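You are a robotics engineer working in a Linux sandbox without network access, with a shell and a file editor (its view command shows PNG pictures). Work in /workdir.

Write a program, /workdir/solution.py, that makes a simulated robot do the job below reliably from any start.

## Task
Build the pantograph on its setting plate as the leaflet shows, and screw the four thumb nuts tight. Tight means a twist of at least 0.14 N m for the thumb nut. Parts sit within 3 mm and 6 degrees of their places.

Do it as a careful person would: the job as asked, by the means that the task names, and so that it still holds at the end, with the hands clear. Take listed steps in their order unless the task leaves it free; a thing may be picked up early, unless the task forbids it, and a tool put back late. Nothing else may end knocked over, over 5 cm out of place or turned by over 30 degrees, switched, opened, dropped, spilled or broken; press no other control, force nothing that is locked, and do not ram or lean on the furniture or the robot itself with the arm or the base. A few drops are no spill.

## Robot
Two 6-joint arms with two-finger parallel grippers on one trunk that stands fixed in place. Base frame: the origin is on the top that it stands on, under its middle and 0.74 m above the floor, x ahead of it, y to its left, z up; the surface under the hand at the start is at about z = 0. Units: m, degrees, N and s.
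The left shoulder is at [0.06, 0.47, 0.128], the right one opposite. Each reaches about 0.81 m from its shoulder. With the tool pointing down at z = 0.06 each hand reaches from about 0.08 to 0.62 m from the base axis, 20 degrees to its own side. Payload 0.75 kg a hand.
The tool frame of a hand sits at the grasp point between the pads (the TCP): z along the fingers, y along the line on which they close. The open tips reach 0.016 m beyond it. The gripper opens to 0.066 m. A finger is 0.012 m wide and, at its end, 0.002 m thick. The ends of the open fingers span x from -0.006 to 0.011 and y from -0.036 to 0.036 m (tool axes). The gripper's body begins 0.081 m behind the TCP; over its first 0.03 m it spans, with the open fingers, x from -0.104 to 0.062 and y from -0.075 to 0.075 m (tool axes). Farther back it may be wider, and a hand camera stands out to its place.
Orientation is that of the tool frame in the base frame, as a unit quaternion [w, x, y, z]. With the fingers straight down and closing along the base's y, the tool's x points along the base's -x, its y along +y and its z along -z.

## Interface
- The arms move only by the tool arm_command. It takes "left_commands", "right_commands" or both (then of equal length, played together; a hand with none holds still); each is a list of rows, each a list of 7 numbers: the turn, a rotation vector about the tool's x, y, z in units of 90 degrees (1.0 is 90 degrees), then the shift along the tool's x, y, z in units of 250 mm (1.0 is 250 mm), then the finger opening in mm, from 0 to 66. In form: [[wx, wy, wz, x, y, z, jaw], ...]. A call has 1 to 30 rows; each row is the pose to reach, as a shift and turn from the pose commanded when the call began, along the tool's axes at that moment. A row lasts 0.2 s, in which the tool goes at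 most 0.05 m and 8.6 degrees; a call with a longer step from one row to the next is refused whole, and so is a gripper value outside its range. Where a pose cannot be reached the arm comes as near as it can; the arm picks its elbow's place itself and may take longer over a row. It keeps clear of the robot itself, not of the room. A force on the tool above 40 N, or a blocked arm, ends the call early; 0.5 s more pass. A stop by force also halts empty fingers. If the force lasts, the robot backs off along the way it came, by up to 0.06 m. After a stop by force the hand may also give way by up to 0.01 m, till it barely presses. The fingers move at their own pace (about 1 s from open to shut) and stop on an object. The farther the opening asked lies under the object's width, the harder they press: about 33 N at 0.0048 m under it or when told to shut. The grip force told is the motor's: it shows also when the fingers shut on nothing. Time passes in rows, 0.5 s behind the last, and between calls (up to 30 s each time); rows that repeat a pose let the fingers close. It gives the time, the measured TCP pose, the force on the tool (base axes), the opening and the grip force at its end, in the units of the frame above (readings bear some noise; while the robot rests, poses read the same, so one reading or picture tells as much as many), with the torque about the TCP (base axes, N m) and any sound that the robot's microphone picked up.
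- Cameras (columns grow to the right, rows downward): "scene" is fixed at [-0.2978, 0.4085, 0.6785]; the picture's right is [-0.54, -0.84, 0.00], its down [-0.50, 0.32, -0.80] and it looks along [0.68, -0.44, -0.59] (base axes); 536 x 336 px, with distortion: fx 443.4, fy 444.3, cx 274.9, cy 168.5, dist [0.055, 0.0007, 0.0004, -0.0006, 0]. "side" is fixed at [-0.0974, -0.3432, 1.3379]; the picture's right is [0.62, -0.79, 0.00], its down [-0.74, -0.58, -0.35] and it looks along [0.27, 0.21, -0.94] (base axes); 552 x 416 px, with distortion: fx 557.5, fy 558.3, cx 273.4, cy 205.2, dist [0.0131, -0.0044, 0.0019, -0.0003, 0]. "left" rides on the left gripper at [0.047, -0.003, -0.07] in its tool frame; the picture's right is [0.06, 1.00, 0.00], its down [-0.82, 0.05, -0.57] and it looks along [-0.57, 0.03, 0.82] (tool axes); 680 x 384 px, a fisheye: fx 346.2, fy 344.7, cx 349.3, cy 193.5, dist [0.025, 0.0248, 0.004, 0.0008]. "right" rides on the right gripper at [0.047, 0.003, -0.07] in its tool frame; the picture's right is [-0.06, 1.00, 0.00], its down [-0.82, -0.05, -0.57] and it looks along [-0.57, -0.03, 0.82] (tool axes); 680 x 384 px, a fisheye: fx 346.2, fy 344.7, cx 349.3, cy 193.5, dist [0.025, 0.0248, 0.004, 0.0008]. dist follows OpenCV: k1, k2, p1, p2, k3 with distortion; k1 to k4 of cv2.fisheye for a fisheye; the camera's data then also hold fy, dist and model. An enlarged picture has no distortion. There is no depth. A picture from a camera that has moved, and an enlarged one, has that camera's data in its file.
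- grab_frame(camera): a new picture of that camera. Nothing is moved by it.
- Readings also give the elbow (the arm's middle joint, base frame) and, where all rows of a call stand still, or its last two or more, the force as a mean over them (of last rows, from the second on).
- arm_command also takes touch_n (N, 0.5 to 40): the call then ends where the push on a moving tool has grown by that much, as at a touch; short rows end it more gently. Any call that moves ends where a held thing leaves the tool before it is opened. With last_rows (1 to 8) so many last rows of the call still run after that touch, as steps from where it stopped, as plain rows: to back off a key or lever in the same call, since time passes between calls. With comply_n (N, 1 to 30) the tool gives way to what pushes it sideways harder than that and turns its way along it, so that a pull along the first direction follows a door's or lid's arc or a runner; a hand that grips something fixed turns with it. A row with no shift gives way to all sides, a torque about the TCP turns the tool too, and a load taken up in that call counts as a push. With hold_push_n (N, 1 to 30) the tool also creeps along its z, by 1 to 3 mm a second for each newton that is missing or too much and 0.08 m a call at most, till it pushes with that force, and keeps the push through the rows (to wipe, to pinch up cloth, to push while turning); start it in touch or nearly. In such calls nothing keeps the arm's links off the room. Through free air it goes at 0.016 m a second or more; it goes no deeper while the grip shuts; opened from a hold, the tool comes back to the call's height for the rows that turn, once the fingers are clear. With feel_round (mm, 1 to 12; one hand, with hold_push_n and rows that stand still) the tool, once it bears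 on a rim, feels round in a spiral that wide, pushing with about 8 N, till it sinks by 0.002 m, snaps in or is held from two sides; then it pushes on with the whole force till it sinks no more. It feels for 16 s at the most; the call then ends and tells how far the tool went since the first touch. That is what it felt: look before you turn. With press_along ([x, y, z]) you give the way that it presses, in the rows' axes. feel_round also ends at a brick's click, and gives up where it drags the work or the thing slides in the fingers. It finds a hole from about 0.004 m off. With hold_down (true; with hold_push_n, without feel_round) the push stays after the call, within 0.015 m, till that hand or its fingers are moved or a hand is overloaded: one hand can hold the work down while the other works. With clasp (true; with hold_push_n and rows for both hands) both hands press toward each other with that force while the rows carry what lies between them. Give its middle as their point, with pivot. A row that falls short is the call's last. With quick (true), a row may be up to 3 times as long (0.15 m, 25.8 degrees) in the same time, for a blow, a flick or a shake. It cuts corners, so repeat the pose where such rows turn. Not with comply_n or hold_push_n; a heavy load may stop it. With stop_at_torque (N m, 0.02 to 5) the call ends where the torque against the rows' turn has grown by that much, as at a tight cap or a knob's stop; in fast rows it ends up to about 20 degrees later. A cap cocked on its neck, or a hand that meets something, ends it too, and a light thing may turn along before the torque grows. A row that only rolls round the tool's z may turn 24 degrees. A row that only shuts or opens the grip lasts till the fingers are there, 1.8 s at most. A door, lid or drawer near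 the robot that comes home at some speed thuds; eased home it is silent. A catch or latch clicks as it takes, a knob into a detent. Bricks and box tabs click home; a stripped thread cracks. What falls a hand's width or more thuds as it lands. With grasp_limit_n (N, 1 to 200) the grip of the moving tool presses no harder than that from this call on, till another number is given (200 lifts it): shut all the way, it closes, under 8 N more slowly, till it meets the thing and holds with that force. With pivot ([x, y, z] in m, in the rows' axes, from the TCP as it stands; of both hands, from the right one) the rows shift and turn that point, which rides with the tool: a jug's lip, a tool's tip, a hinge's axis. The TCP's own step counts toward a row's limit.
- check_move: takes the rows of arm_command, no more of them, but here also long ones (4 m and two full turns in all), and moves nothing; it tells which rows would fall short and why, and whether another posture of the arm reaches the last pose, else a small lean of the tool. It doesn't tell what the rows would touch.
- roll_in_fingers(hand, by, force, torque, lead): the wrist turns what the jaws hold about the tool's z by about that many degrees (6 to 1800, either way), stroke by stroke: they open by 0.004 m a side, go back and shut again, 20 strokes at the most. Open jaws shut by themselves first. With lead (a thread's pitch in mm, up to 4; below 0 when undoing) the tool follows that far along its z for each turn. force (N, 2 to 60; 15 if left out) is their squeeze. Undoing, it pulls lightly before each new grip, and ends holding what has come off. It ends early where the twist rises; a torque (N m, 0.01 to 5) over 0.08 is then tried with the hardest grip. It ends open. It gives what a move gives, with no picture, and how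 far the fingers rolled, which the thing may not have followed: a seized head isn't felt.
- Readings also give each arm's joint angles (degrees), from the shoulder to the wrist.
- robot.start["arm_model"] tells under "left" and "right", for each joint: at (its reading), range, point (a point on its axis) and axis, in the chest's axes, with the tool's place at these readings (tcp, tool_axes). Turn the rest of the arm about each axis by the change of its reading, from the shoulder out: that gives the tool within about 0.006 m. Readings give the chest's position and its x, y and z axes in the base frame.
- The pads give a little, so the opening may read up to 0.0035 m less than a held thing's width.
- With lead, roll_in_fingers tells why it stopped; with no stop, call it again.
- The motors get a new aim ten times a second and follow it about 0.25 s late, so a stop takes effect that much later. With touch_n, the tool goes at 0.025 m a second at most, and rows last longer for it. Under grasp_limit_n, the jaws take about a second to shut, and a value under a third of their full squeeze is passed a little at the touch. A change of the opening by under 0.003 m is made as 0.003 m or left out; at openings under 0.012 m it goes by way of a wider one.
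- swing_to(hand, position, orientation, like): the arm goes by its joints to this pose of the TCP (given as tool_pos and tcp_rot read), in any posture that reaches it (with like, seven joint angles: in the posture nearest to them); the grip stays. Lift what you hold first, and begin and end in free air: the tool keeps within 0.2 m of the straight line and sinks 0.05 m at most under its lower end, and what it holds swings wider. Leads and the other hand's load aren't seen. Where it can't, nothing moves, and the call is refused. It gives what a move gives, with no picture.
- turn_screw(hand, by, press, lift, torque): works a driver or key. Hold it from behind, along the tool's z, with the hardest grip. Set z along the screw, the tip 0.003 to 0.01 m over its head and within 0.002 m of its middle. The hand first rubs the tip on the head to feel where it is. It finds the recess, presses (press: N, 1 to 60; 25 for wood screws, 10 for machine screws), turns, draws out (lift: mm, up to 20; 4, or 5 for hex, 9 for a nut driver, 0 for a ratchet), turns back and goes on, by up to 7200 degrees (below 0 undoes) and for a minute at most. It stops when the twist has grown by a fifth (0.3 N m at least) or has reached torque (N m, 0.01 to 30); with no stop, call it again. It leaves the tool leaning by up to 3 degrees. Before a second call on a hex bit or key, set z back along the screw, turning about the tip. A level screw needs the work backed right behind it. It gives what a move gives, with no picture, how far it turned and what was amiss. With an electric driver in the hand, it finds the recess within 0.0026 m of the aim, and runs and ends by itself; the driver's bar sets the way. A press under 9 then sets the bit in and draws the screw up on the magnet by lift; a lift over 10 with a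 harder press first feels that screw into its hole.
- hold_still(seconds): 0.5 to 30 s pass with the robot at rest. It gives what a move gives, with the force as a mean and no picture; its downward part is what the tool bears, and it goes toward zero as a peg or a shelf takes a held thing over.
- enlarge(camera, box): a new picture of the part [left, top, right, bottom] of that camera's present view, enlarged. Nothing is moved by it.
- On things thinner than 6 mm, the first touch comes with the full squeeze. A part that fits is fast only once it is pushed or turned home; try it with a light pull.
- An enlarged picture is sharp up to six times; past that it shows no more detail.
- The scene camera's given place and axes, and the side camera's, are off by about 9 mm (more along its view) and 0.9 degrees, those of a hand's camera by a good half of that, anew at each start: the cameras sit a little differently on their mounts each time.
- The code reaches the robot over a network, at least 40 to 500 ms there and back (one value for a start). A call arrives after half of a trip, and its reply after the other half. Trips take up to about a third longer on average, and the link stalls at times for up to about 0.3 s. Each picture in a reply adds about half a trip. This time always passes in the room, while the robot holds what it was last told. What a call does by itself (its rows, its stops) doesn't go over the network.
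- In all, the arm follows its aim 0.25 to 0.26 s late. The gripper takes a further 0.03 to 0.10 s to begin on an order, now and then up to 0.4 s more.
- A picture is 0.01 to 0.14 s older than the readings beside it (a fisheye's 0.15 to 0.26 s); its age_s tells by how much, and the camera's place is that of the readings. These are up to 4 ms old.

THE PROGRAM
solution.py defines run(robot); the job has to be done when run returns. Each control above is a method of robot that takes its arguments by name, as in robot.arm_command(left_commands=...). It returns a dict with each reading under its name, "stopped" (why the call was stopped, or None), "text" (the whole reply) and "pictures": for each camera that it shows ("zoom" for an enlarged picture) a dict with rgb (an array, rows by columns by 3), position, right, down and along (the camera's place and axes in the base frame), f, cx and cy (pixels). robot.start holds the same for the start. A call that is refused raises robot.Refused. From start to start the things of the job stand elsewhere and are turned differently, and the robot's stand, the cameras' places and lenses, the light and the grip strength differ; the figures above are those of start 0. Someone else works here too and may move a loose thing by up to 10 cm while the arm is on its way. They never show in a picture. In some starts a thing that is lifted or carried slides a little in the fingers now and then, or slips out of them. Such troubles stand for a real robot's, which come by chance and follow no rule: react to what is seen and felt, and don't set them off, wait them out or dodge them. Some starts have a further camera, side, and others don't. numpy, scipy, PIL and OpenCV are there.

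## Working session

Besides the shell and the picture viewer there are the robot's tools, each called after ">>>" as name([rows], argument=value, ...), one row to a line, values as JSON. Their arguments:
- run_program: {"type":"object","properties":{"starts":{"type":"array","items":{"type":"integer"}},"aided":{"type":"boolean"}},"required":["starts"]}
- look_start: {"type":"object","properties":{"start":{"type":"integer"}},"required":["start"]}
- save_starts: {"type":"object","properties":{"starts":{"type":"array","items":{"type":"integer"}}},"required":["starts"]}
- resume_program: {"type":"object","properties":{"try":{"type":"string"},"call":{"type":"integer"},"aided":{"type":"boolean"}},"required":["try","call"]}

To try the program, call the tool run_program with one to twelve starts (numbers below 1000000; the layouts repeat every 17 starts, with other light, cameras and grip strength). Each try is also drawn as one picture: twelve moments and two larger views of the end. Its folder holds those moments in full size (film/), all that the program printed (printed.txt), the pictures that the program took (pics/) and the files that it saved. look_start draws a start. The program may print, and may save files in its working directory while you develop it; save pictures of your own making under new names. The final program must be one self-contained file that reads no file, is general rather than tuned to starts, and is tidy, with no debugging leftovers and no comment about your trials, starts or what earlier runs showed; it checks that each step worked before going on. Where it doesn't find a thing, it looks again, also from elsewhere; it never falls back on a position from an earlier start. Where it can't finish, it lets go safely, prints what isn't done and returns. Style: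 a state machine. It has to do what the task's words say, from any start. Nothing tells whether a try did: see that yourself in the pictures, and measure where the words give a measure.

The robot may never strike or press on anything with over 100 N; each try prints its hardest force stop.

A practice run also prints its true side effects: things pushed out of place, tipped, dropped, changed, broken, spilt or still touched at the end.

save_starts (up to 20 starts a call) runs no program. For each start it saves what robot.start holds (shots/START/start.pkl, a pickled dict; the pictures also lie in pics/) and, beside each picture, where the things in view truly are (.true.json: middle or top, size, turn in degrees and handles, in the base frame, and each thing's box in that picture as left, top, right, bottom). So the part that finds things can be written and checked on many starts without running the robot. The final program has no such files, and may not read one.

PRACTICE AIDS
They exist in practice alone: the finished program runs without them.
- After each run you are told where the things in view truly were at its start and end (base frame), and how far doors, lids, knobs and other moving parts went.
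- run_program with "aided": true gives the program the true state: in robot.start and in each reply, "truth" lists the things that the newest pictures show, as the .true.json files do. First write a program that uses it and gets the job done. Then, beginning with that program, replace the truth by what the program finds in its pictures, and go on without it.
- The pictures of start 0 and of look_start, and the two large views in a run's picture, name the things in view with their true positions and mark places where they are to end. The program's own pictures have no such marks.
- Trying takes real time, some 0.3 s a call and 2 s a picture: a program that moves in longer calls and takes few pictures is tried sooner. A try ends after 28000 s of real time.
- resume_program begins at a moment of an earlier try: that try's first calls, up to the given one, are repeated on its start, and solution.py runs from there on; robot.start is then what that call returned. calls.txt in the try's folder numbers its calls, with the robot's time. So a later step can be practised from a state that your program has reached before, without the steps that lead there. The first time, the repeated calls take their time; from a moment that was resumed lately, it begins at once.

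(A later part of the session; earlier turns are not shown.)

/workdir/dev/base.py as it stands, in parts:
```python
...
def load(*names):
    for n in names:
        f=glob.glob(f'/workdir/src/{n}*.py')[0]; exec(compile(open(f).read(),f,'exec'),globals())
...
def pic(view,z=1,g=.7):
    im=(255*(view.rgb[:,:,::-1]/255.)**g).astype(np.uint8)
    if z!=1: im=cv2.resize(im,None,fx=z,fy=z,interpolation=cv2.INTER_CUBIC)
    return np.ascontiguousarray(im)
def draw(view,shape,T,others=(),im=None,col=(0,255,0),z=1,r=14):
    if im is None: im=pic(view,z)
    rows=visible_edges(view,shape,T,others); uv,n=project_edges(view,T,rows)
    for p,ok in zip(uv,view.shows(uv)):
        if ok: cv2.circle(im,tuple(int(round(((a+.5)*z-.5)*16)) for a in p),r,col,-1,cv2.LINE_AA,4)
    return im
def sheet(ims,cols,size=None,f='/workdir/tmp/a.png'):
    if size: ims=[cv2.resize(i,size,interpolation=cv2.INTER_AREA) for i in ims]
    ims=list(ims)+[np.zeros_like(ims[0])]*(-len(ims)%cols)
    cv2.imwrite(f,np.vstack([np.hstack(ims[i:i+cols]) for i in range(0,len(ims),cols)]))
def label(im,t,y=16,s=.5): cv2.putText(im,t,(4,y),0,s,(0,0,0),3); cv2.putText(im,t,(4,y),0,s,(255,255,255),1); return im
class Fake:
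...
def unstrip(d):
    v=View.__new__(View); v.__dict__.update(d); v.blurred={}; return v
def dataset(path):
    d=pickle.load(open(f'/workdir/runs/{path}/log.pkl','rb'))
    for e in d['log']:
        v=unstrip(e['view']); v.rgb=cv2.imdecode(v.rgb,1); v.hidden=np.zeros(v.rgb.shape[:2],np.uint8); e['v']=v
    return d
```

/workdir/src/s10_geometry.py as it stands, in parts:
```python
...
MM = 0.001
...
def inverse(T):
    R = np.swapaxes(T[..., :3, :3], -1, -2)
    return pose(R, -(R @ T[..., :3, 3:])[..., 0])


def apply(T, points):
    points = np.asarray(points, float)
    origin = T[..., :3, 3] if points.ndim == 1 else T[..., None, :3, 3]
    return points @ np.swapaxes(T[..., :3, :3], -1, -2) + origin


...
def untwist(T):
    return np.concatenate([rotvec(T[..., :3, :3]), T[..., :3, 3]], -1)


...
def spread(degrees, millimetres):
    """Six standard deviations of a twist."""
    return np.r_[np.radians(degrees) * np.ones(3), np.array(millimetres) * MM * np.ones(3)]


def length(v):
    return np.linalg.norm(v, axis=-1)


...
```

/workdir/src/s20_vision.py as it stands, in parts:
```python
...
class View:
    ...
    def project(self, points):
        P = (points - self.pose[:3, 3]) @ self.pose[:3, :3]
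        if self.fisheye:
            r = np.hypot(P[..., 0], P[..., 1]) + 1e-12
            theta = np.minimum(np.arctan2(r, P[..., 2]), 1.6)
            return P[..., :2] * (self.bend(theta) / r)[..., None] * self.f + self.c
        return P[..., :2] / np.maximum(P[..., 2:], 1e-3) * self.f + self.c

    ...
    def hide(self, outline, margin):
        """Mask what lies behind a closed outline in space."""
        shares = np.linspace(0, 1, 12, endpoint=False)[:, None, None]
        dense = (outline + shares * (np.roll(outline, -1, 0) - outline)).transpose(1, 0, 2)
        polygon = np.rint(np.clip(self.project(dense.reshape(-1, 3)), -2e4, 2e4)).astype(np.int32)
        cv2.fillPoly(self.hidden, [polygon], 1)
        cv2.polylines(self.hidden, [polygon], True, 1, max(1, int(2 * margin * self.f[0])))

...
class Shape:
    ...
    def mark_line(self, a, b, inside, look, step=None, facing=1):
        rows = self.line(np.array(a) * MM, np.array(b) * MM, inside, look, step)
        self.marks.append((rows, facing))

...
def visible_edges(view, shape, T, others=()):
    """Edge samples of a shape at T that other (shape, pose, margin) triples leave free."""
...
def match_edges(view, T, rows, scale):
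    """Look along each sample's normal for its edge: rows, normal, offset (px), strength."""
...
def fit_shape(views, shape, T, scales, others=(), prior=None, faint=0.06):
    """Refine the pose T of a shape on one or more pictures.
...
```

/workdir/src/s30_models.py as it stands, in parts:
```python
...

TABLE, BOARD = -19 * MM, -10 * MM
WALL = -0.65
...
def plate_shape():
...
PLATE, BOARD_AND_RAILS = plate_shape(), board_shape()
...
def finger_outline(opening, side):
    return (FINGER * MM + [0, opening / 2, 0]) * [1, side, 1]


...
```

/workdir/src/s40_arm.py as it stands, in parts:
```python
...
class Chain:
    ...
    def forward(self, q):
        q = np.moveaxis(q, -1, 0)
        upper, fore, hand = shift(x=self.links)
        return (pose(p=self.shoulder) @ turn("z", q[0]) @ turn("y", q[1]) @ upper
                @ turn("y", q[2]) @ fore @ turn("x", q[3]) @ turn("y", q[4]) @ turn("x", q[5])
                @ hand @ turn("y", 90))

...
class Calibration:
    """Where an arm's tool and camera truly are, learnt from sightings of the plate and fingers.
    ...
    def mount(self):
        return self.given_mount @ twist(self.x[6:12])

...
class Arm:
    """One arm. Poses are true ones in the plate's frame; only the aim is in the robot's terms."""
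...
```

```bash
cd /workdir/dev && cat > a7.py <<'EOF'
from base import *
def scene_shape(bx=150,by=410,z=-10):
    s=plate_shape()
    for a,b,i in (((-bx,-by),(-bx,by),(1,0,0)),((bx,-by),(bx,by),(-1,0,0)),((-bx,-by),(bx,-by),(0,1,0)),((-bx,by),(bx,by),(0,-1,0))):
        s.mark_line((*a,z),(*b,z),i,(-0.9,-0.2,0.6),8*MM)
    return s
S=scene_shape()
out={}
for n in ('010_start52','011_start142','011_start236','010_start70','011_start34','011_start161'):
    d=dataset(n); rows=[]
    for e in d['log']:
        v=e['v']
        if not v.fisheye and e['tag']!='cal': continue
        c=d['cal'][e['arm']]; cal=Calibration(None,c['given_mount']); cal.x=c['x']
        arm=Arm(Fake(0),e['arm']); cal.chain=arm.chain
        tool=cal.tool(e['q']); v.pose=tool@cal.mount()
        if not v.fisheye: continue
        for s in (-1,1): v.hide(apply(tool,finger_outline(e['width'],s)),.006)
        f=fit_shape([v],S,np.eye(4),(8,6,4,3,2,2),prior=(np.eye(4),v.pose,spread(1,5)))
        x=untwist(inverse(v.pose)@f.T@v.pose)
        if n in sys.argv: print(e['tag'],e['arm'],'%.2f'%f.support,f.count,np.degrees(x[:3]),x[3:]*1e3)
        rows.append((e['arm'],e['tag'],e['q'],v.pose,f))
    out[n]=(rows,{a:(d['cal'][a]['given_mount'],d['cal'][a]['x'],d['cal'][a]['sightings']['fingers']) for a in d['cal']})
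pickle.dump(out,open('../tmp/sight.pkl','wb'))
EOF
python3 a7.py 011_start236
```

```text
cal left 0.94 500 [ 0.1  -0.21 -0.03] [0.   0.21 0.47]
cal left 0.87 528 [-0.06 -0.07  0.02] [ 0.71 -0.3   0.07]
cal left 0.80 729 [ 0.03  0.01 -0.06] [0.07 0.52 0.4 ]
cal left 0.82 367 [-0.2  -0.24 -0.08] [ 1.23 -1.05  0.78]
cal left 0.80 404 [0.25 0.07 0.16] [-0.31  0.96  0.26]
cal left 0.83 393 [ 0.04  0.02 -0.  ] [-0.36  0.12  0.08]
cal left 0.80 383 [-0.08 -0.02 -0.08] [-0.33 -0.59  0.04]
cal left 0.80 344 [ 0.07  0.08 -0.14] [ 0.05  0.83 -0.03]
bars left 0.93 338 [-0.34  0.18 -0.07] [-1.48 -1.83  0.48]
bars left 0.98 310 [ 0.07 -0.27 -0.36] [-0.09  0.03  0.2 ]
bars left 0.68 150 [-1.14 -0.12 -0.17] [ 0.66 -9.21 -2.18]
cal right 0.93 567 [ 0.42  0.29 -0.04] [-1.54  2.23  0.81]
cal right 0.84 511 [-0.04 -0.05 -0.02] [-0.56 -0.37  0.1 ]
cal right 0.80 721 [-0.17 -0.22  0.01] [ 0.32 -0.3   0.37]
cal right 0.77 357 [0.04 0.37 0.14] [-1.71 -0.78 -0.  ]
cal right 0.83 396 [ 0.2   0.24 -0.02] [-0.7   0.31  0.17]
cal right 0.83 400 [ 0.01 -0.15 -0.07] [0.54 0.04 0.18]
cal right 0.83 368 [-0.17  0.    0.09] [ 0.16 -0.5   0.13]
cal right 0.80 302 [0.03 0.03 0.1 ] [-0.31  0.31 -0.01]
survey right 0.88 569 [-0.04 -0.1  -0.  ] [ 0.2  -0.11 -0.51]
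survey right 0.83 294 [0.41 0.03 0.03] [ 0.69  2.38 -0.56]
survey right 0.97 224 [-0.02  0.31  0.22] [-0.47 -0.04 -0.39]
survey right 0.99 430 [ 0.15 -0.13  0.09] [0.25 0.16 0.52]
wide 0 right 0.65 164 [-0.95  0.18  0.39] [-2.87 -3.59 -3.11]
wide 1 right 0.92 95 [-0.13  0.28  0.22] [-0.6  -1.14 -1.78]
wide 2 right 0.97 61 [0.1  0.03 0.14] [ 0.53 -0.88  1.87]
wide 3 right 0.90 29 [0.12 0.06 0.16] [0.47 0.48 0.05]
wide 4 right 0.84 403 [-0.41  0.03  0.28] [-0.27 -0.91  0.59]
wide 5 right 0.77 65 [ 0.13 -0.11  0.14] [ 0.11 -0.19 -0.72]
wide 6 right 0.95 92 [ 0.51 -0.49  0.15] [3.6  1.27 1.56]
wide 7 right 0.85 371 [-0.57 -0.13  0.14] [ 0.19 -1.21  1.84]
```

```bash
cd /workdir/dev && cat > a8.py <<'EOF'
from base import *
def scene_shape(bx=150,by=410,z=-10):
    s=plate_shape()
    for a,b,i in (((-bx,-by),(-bx,by),(1,0,0)),((bx,-by),(bx,by),(-1,0,0)),((-bx,-by),(bx,-by),(0,1,0)),((-bx,by),(bx,by),(0,-1,0))):
        s.mark_line((*a,z),(*b,z),i,(-0.9,-0.2,0.6),8*MM)
    return s
S=scene_shape()
for n in sys.argv[1:]:
  d=dataset(n)
  for an in ('left','right'):
    arm=Arm(Fake(0),an); c=d['cal'][an]; cal=Calibration(arm.chain,c['given_mount']); cal.x=c['x'].copy()
    es=[e for e in d['log'] if e['arm']==an and e['v'].fisheye]
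    for e in es:
        v=e['v']; tool=cal.tool(e['q']); v.pose=tool@cal.mount(); e['f0']=v.f.copy(); e['c0']=v.c.copy()
        for s in (-1,1): v.hide(apply(tool,finger_outline(e['width'],s)),.012)
    names=['bx','by','bz','f','cx','cy','flex1','flex2','l1','l2','k']
    for free in ([],['bx','by','bz'],['bx','by','bz','f','cx','cy','k'],['bx','by','bz','flex1','flex2'],['bx','by','bz','l1','l2']):
        X=np.r_[c['x'],np.zeros(len(names))]; sig=np.r_[Calibration.DOUBT,[dict(bx=2,by=2,bz=2,f=.01,cx=2,cy=2,flex1=1,flex2=1,l1=.003,l2=.003,k=.01)[k]*(1 if k in free else 1e-5) for k in names]]
        L0=arm.chain.links.copy()
        def setup(X,e):
            cal.x=X[:18]; ex=dict(zip(names,X[18:])); v=e['v']; q=e['q'].copy()
            arm.chain.links=L0+[ex['l1'],ex['l2'],0]
            r=length(arm.chain.forward(q)[:2,3]-arm.chain.shoulder[:2]); q[1]+=ex['flex1']*(r-.5)/.3; q[2]+=ex['flex2']*(r-.3*np.cos(np.radians(q[1]))-.3)/.3
            v.pose=cal.tool(q)@cal.mount(); v.f=e['f0']*(1+ex['f']); v.c=e['c0']+[ex['cx'],ex['cy']]; e.setdefault('k0',v.k.copy()); v.k=e['k0']+[ex['k'],0,0,0]; arm.chain.links=L0
        def pts(X,P):
            P=P.copy(); b=(np.abs(np.abs(P[:,0])-.15)<1e-6); P[b,0]+=np.sign(P[b,0])*X[18]*MM; b2=(np.abs(np.abs(P[:,1])-.41)<1e-6); P[b2,1]+=np.sign(P[b2,1])*X[19]*MM; P[b|b2,2]+=X[20]*MM; return P
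        for sc in (2,1.5,1):
            M=[]
            for e in es:
                setup(X,e); v=e['v']; rows=visible_edges(v,S,np.eye(4)); rows,nn,o,st=match_edges(v,np.eye(4),rows,sc); k=st>.1
                M.append((rows[k,:3],nn[k],(v.project(rows[k,:3])*nn[k]).sum(1)+o[k]))
            def res(X,parts=False):
                out=[]
                for e,(P,nn,t) in zip(es,M): setup(X,e); out.append((e['v'].project(pts(X,P))*nn).sum(1)-t)
                return out if parts else np.r_[np.concatenate(out)/.5,X/sig]
            X=least_squares(res,X,x_scale=sig,loss='cauchy',max_nfev=6).x
        R=res(X,True); print(n,an,'med %.3f'%np.median(abs(np.concatenate(R))),X[:6],{k:round(float(x),3) for k,x in zip(names,X[18:]) if k in free})
        if free==['bx','by','bz']: print('   ',np.array([np.median(abs(r)) for r in R]))
EOF
time python3 a8.py 011_start236 011_start142
```

```text
011_start236 left med 0.314 [ 0.17 -0.73 -0.16  1.2   0.29 -0.83] {}
011_start236 left med 0.214 [ 5.95 -0.38 -0.21  1.21  0.29 -0.94] {'bx': -0.131, 'by': -0.028, 'bz': -2.45}
    [0.17 0.27 0.15 0.15 0.27 0.2  0.2  0.4  0.17 0.28 0.41]
011_start236 left med 0.218 [ 5.24 -0.32 -0.19  1.21  0.26 -0.83] {'bx': -0.177, 'by': -0.021, 'bz': -2.403, 'f': 0.0, 'cx': -2.24, 'cy': -0.216, 'k': -0.0}
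011_start236 left med 0.213 [ 1.26 -0.64 -0.23  1.22  0.31 -0.81] {'bx': -0.007, 'by': 0.178, 'bz': -2.616, 'flex1': 0.017, 'flex2': 0.084}
011_start236 left med 0.213 [ 3.03 -0.39 -0.26  1.19  0.34 -0.84] {'bx': 0.013, 'by': 0.458, 'bz': -2.593, 'l1': 0.001, 'l2': 0.0}
011_start236 right med 0.376 [-3.71 -0.67 -0.07  2.35  0.1   0.74] {}
011_start236 right med 0.274 [-5.63 -0.5  -0.05  2.34  0.1   0.92] {'bx': 0.344, 'by': 0.899, 'bz': -3.103}
    [0.23 0.25 0.29 0.17 0.28 0.27 0.16 0.34 0.25 0.29 0.36 0.4  0.25 0.42 0.17 0.4  0.43 0.71 0.29 0.17]
011_start236 right med 0.275 [-4.29 -0.42 -0.06  2.33  0.12  1.18] {'bx': 0.277, 'by': 0.677, 'bz': -3.035, 'f': 0.001, 'cx': -2.571, 'cy': -1.467, 'k': 0.001}
011_start236 right med 0.265 [-0.69 -0.42 -0.12  2.35  0.09  0.73] {'bx': 0.464, 'by': 1.206, 'bz': -3.179, 'flex1': -0.107, 'flex2': 0.138}
011_start236 right med 0.269 [-0.05 -0.47 -0.03  2.34  0.12  0.73] {'bx': 0.54, 'by': 1.425, 'bz': -3.208, 'l1': 0.0, 'l2': 0.001}
011_start142 left med 0.323 [-0.17 -0.29  0.09  0.66 -0.31  2.91] {}
011_start142 left med 0.197 [-0.08 -0.05  0.18  0.66 -0.38  2.9 ] {'bx': -0.054, 'by': 0.036, 'bz': -2.754}
    [0.17 0.24 0.19 0.35 0.2  0.14 0.17 0.28 0.15 0.26 0.17]
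011_start142 left med 0.194 [-0.1  -0.06  0.19  0.66 -0.39  3.05] {'bx': -0.034, 'by': 0.093, 'bz': -2.764, 'f': -0.001, 'cx': -1.71, 'cy': 0.115, 'k': 0.001}
011_start142 left med 0.201 [-0.12 -0.09  0.19  0.67 -0.37  2.92] {'bx': -0.039, 'by': 0.106, 'bz': -2.769, 'flex1': 0.049, 'flex2': 0.055}
011_start142 left med 0.188 [-0.08 -0.04  0.18  0.67 -0.38  2.91] {'bx': -0.092, 'by': -0.165, 'bz': -2.74, 'l1': -0.0, 'l2': -0.0}
011_start142 right med 0.411 [-0.1   0.13 -0.46  2.83  3.69  0.04] {}
011_start142 right med 0.322 [-0.08  0.25 -0.4   2.85  3.66  0.06] {'bx': -0.092, 'by': 0.37, 'bz': -2.481}
    [0.28 0.42 0.78 0.24 0.26 0.22 0.28 0.79 0.23 0.37 0.27 0.21 0.56 0.48 0.21 0.25 0.38 0.59 0.24 0.31]
011_start142 right med 0.301 [-0.15  0.14 -0.36  2.87  3.7   0.21] {'bx': -0.164, 'by': 0.368, 'bz': -2.462, 'f': 0.004, 'cx': -1.916, 'cy': -1.44, 'k': -0.003}
011_start142 right med 0.328 [-0.03  0.31 -0.4   2.85  3.64  0.06] {'bx': -0.07, 'by': 0.41, 'bz': -2.442, 'flex1': -0.029, 'flex2': -0.119}
011_start142 right med 0.310 [ 0.03  0.47 -0.41  2.85  3.68  0.05] {'bx': -0.036, 'by': 0.404, 'bz': -2.601, 'l1': -0.0, 'l2': 0.001}
real	1m34.064s
user	1m56.968s
sys	0m1.121s
```

```bash
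cd /workdir/dev && cat > a9.py <<'EOF'
from base import *
log=pickle.load(open('/workdir/runs/009_start0/log.pkl','rb'))
print([(t,v['rgb'].shape) for t,v in log])
ims=[label(pic(unstrip(v)),t) for t,v in log if not v['fisheye']]
sheet(ims,5,(360,360))
EOF
python3 a9.py
```

```text
[('pocket', (680, 680, 3)), ('pocket', (680, 680, 3)), ('pocket', (680, 680, 3)), ('pocket', (680, 680, 3)), ('post', (680, 680, 3)), ('post', (680, 680, 3)), ('post', (680, 680, 3)), ('post', (680, 680, 3)), ('nut', (680, 680, 3)), ('nut', (680, 680, 3)), ('nut', (680, 680, 3)), ('nut', (680, 680, 3)), ('pivot', (680, 680, 3)), ('pivot', (680, 680, 3)), ('pivot', (680, 680, 3)), ('pivot', (680, 680, 3)), ('pencil', (680, 680, 3)), ('pencil', (680, 680, 3)), ('pencil', (680, 680, 3)), ('pencil', (680, 680, 3)), ('hole', (680, 680, 3)), ('hole', (680, 680, 3)), ('hole', (680, 680, 3)), ('bars', (680, 680, 3)), ('bars', (680, 680, 3)), ('bars', (680, 680, 3)), ('bars', (680, 680, 3)), ('leaflet', (384, 680, 3)), ('leaflet', (384, 680, 3)), ('leaflet', (384, 680, 3))]
```

View /workdir/tmp/a.png

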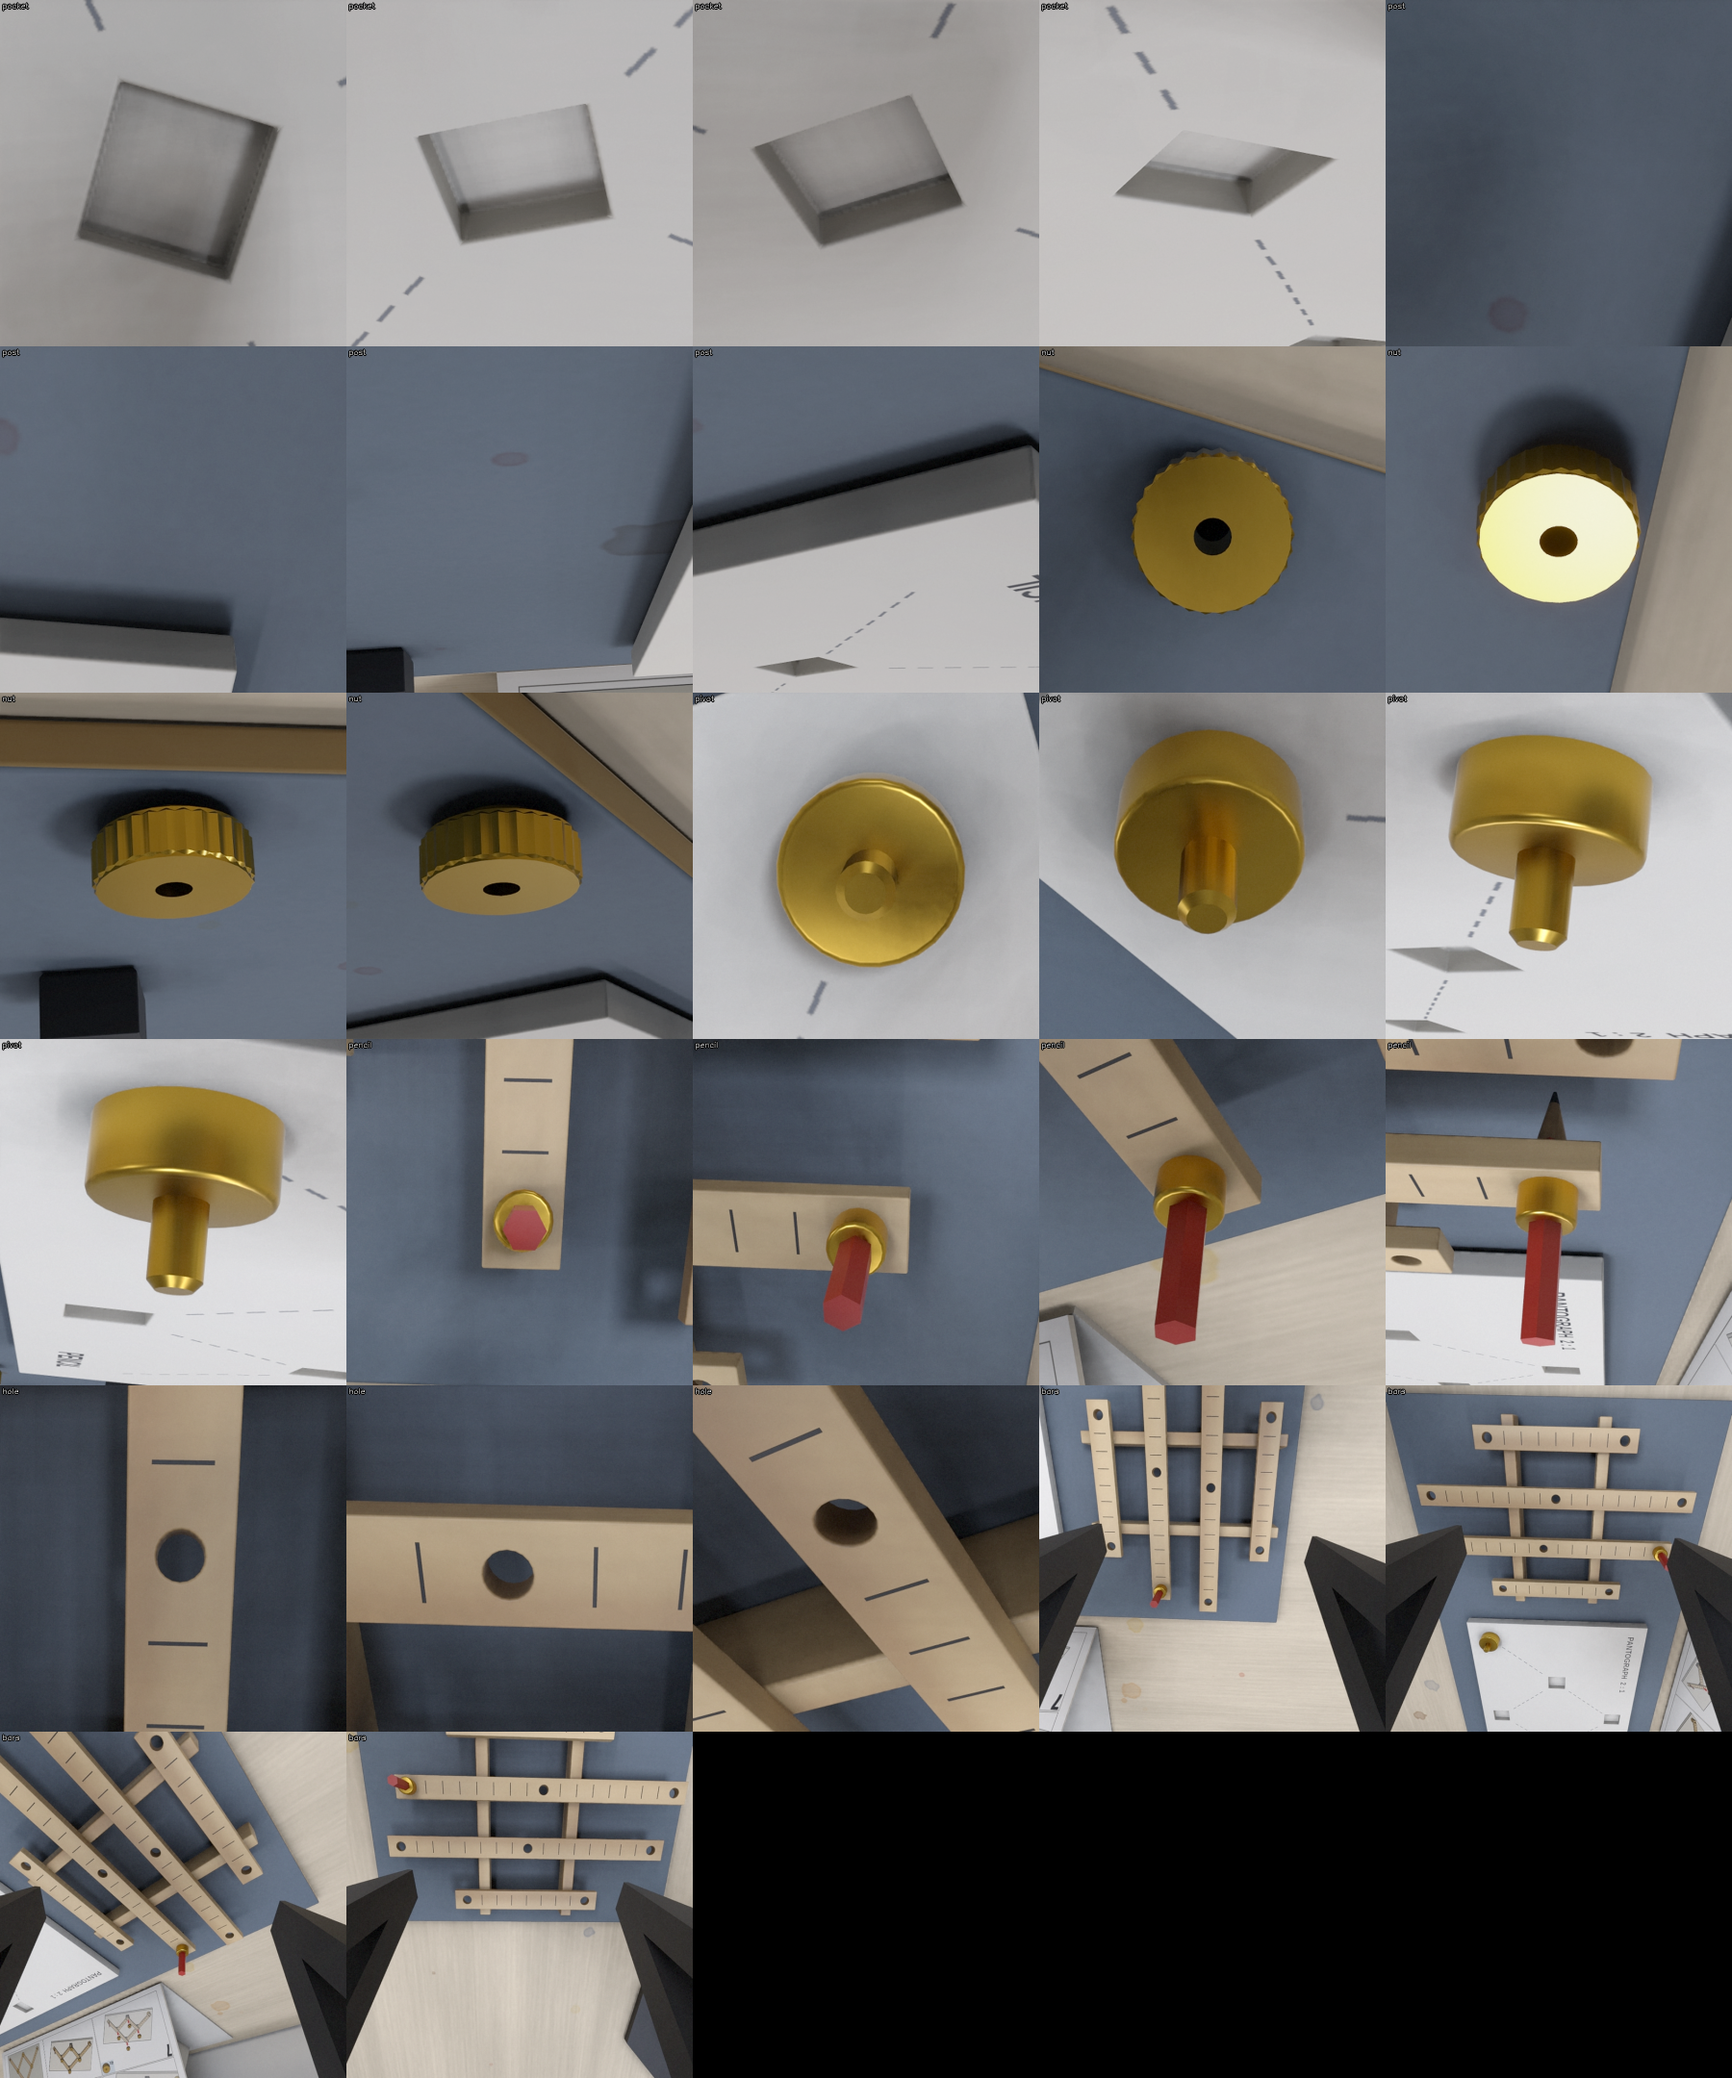

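```bash
cd /workdir
sed -i 's/TABLE, BOARD = -19 \* MM, -10 \* MM/TABLE, BOARD = -21 * MM, -12 * MM/' src/s30_models.py
cd dev && sed -i 's/z=-10):/z=-12):/; s/for free in (\[\],.*/for free in ([],["bx","by","bz"]):/; s/X=np.r_\[c\[.x.\],np.zeros(len(names))\];/X=np.r_[c["x"],np.zeros(len(names))]; X[17]+=.002;/; s/cal.x=c\[.x.\].copy()/cal.x=c["x"].copy(); cal.x[17]+=.002/' a8.py && sed -i 's/0\.019/0.021/' layouts.py && time python3 a8.py 011_start236 011_start142 010_start52
```

```text
011_start236 left med 0.247 [ 3.72 -0.58 -0.19  1.2   0.3  -0.84] {}
011_start236 left med 0.224 [ 5.19 -0.24 -0.22  1.21  0.28 -1.02] {'bx': -0.185, 'by': -0.146, 'bz': -0.39}
    [0.17 0.27 0.16 0.19 0.28 0.18 0.25 0.37 0.16 0.31 0.47]
011_start236 right med 0.315 [-2.21 -0.58 -0.02  2.34  0.1   0.77] {}
011_start236 right med 0.273 [-4.17 -0.46 -0.05  2.34  0.1   0.95] {'bx': 0.343, 'by': 0.823, 'bz': -1.116}
    [0.23 0.25 0.3  0.2  0.27 0.28 0.18 0.31 0.24 0.3  0.36 0.41 0.27 0.45 0.18 0.46 0.38 0.7  0.27 0.14]
011_start142 left med 0.259 [-0.11 -0.09  0.15  0.67 -0.36  2.91] {}
011_start142 left med 0.198 [-0.05 -0.06  0.18  0.66 -0.38  2.9 ] {'bx': -0.061, 'by': 0.042, 'bz': -0.743}
    [0.17 0.25 0.19 0.35 0.2  0.14 0.17 0.26 0.15 0.27 0.17]
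011_start142 right med 0.336 [-0.03  0.21 -0.42  2.84  3.69  0.06] {}
011_start142 right med 0.324 [ 0.01  0.26 -0.39  2.85  3.66  0.06] {'bx': -0.084, 'by': 0.383, 'bz': -0.526}
    [0.29 0.42 0.78 0.23 0.24 0.23 0.28 0.8  0.23 0.37 0.27 0.21 0.55 0.53 0.2  0.26 0.35 0.58 0.24 0.28]
010_start52 left med 0.289 [ 0.11 -0.2  -0.74  3.3   1.11  1.93] {}
010_start52 left med 0.240 [ 0.16 -0.15 -0.72  3.29  1.12  1.93] {'bx': -0.042, 'by': -0.114, 'bz': -0.77}
    [0.18 0.22 0.37 0.15 0.2  0.32 0.19 0.27 0.3  0.29 0.3 ]
010_start52 right med 0.283 [-0.04 -0.32 -0.02  2.29  0.42  0.78] {}
010_start52 right med 0.247 [-0.04 -0.3  -0.05  2.29  0.45  0.77] {'bx': 0.156, 'by': 0.663, 'bz': -0.8}
    [0.15 0.44 0.33 0.2  0.29 0.18 0.14 0.22 0.26 0.46 0.22 0.18 0.21 0.3  0.18 0.34 0.34 0.32 0.1  0.15]
real	0m56.980s
user	1m9.390s
sys	0m1.563s
```

```bash
cd /workdir/dev && cat > a10.py <<'EOF'
from base import *
d=dataset('011_start88'); ims=[]
print(d['cal']['right']['x'], len(d['cal']['right']['sightings']['plate']))
for e in d['log']:
    if e['tag']=='cal' and e['arm']=='right' and e['v'].fisheye: ims.append(draw(e['v'],PLATE,np.eye(4)))
sheet(ims[:6],2)
EOF
python3 a10.py
```

```text
[ 0.01 -0.69  1.58 -1.82 -1.19 -2.93 -0.    0.   -0.   -0.    0.   -0.02  0.   -0.   -0.03 -0.    0.02 -0.  ] 2
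```

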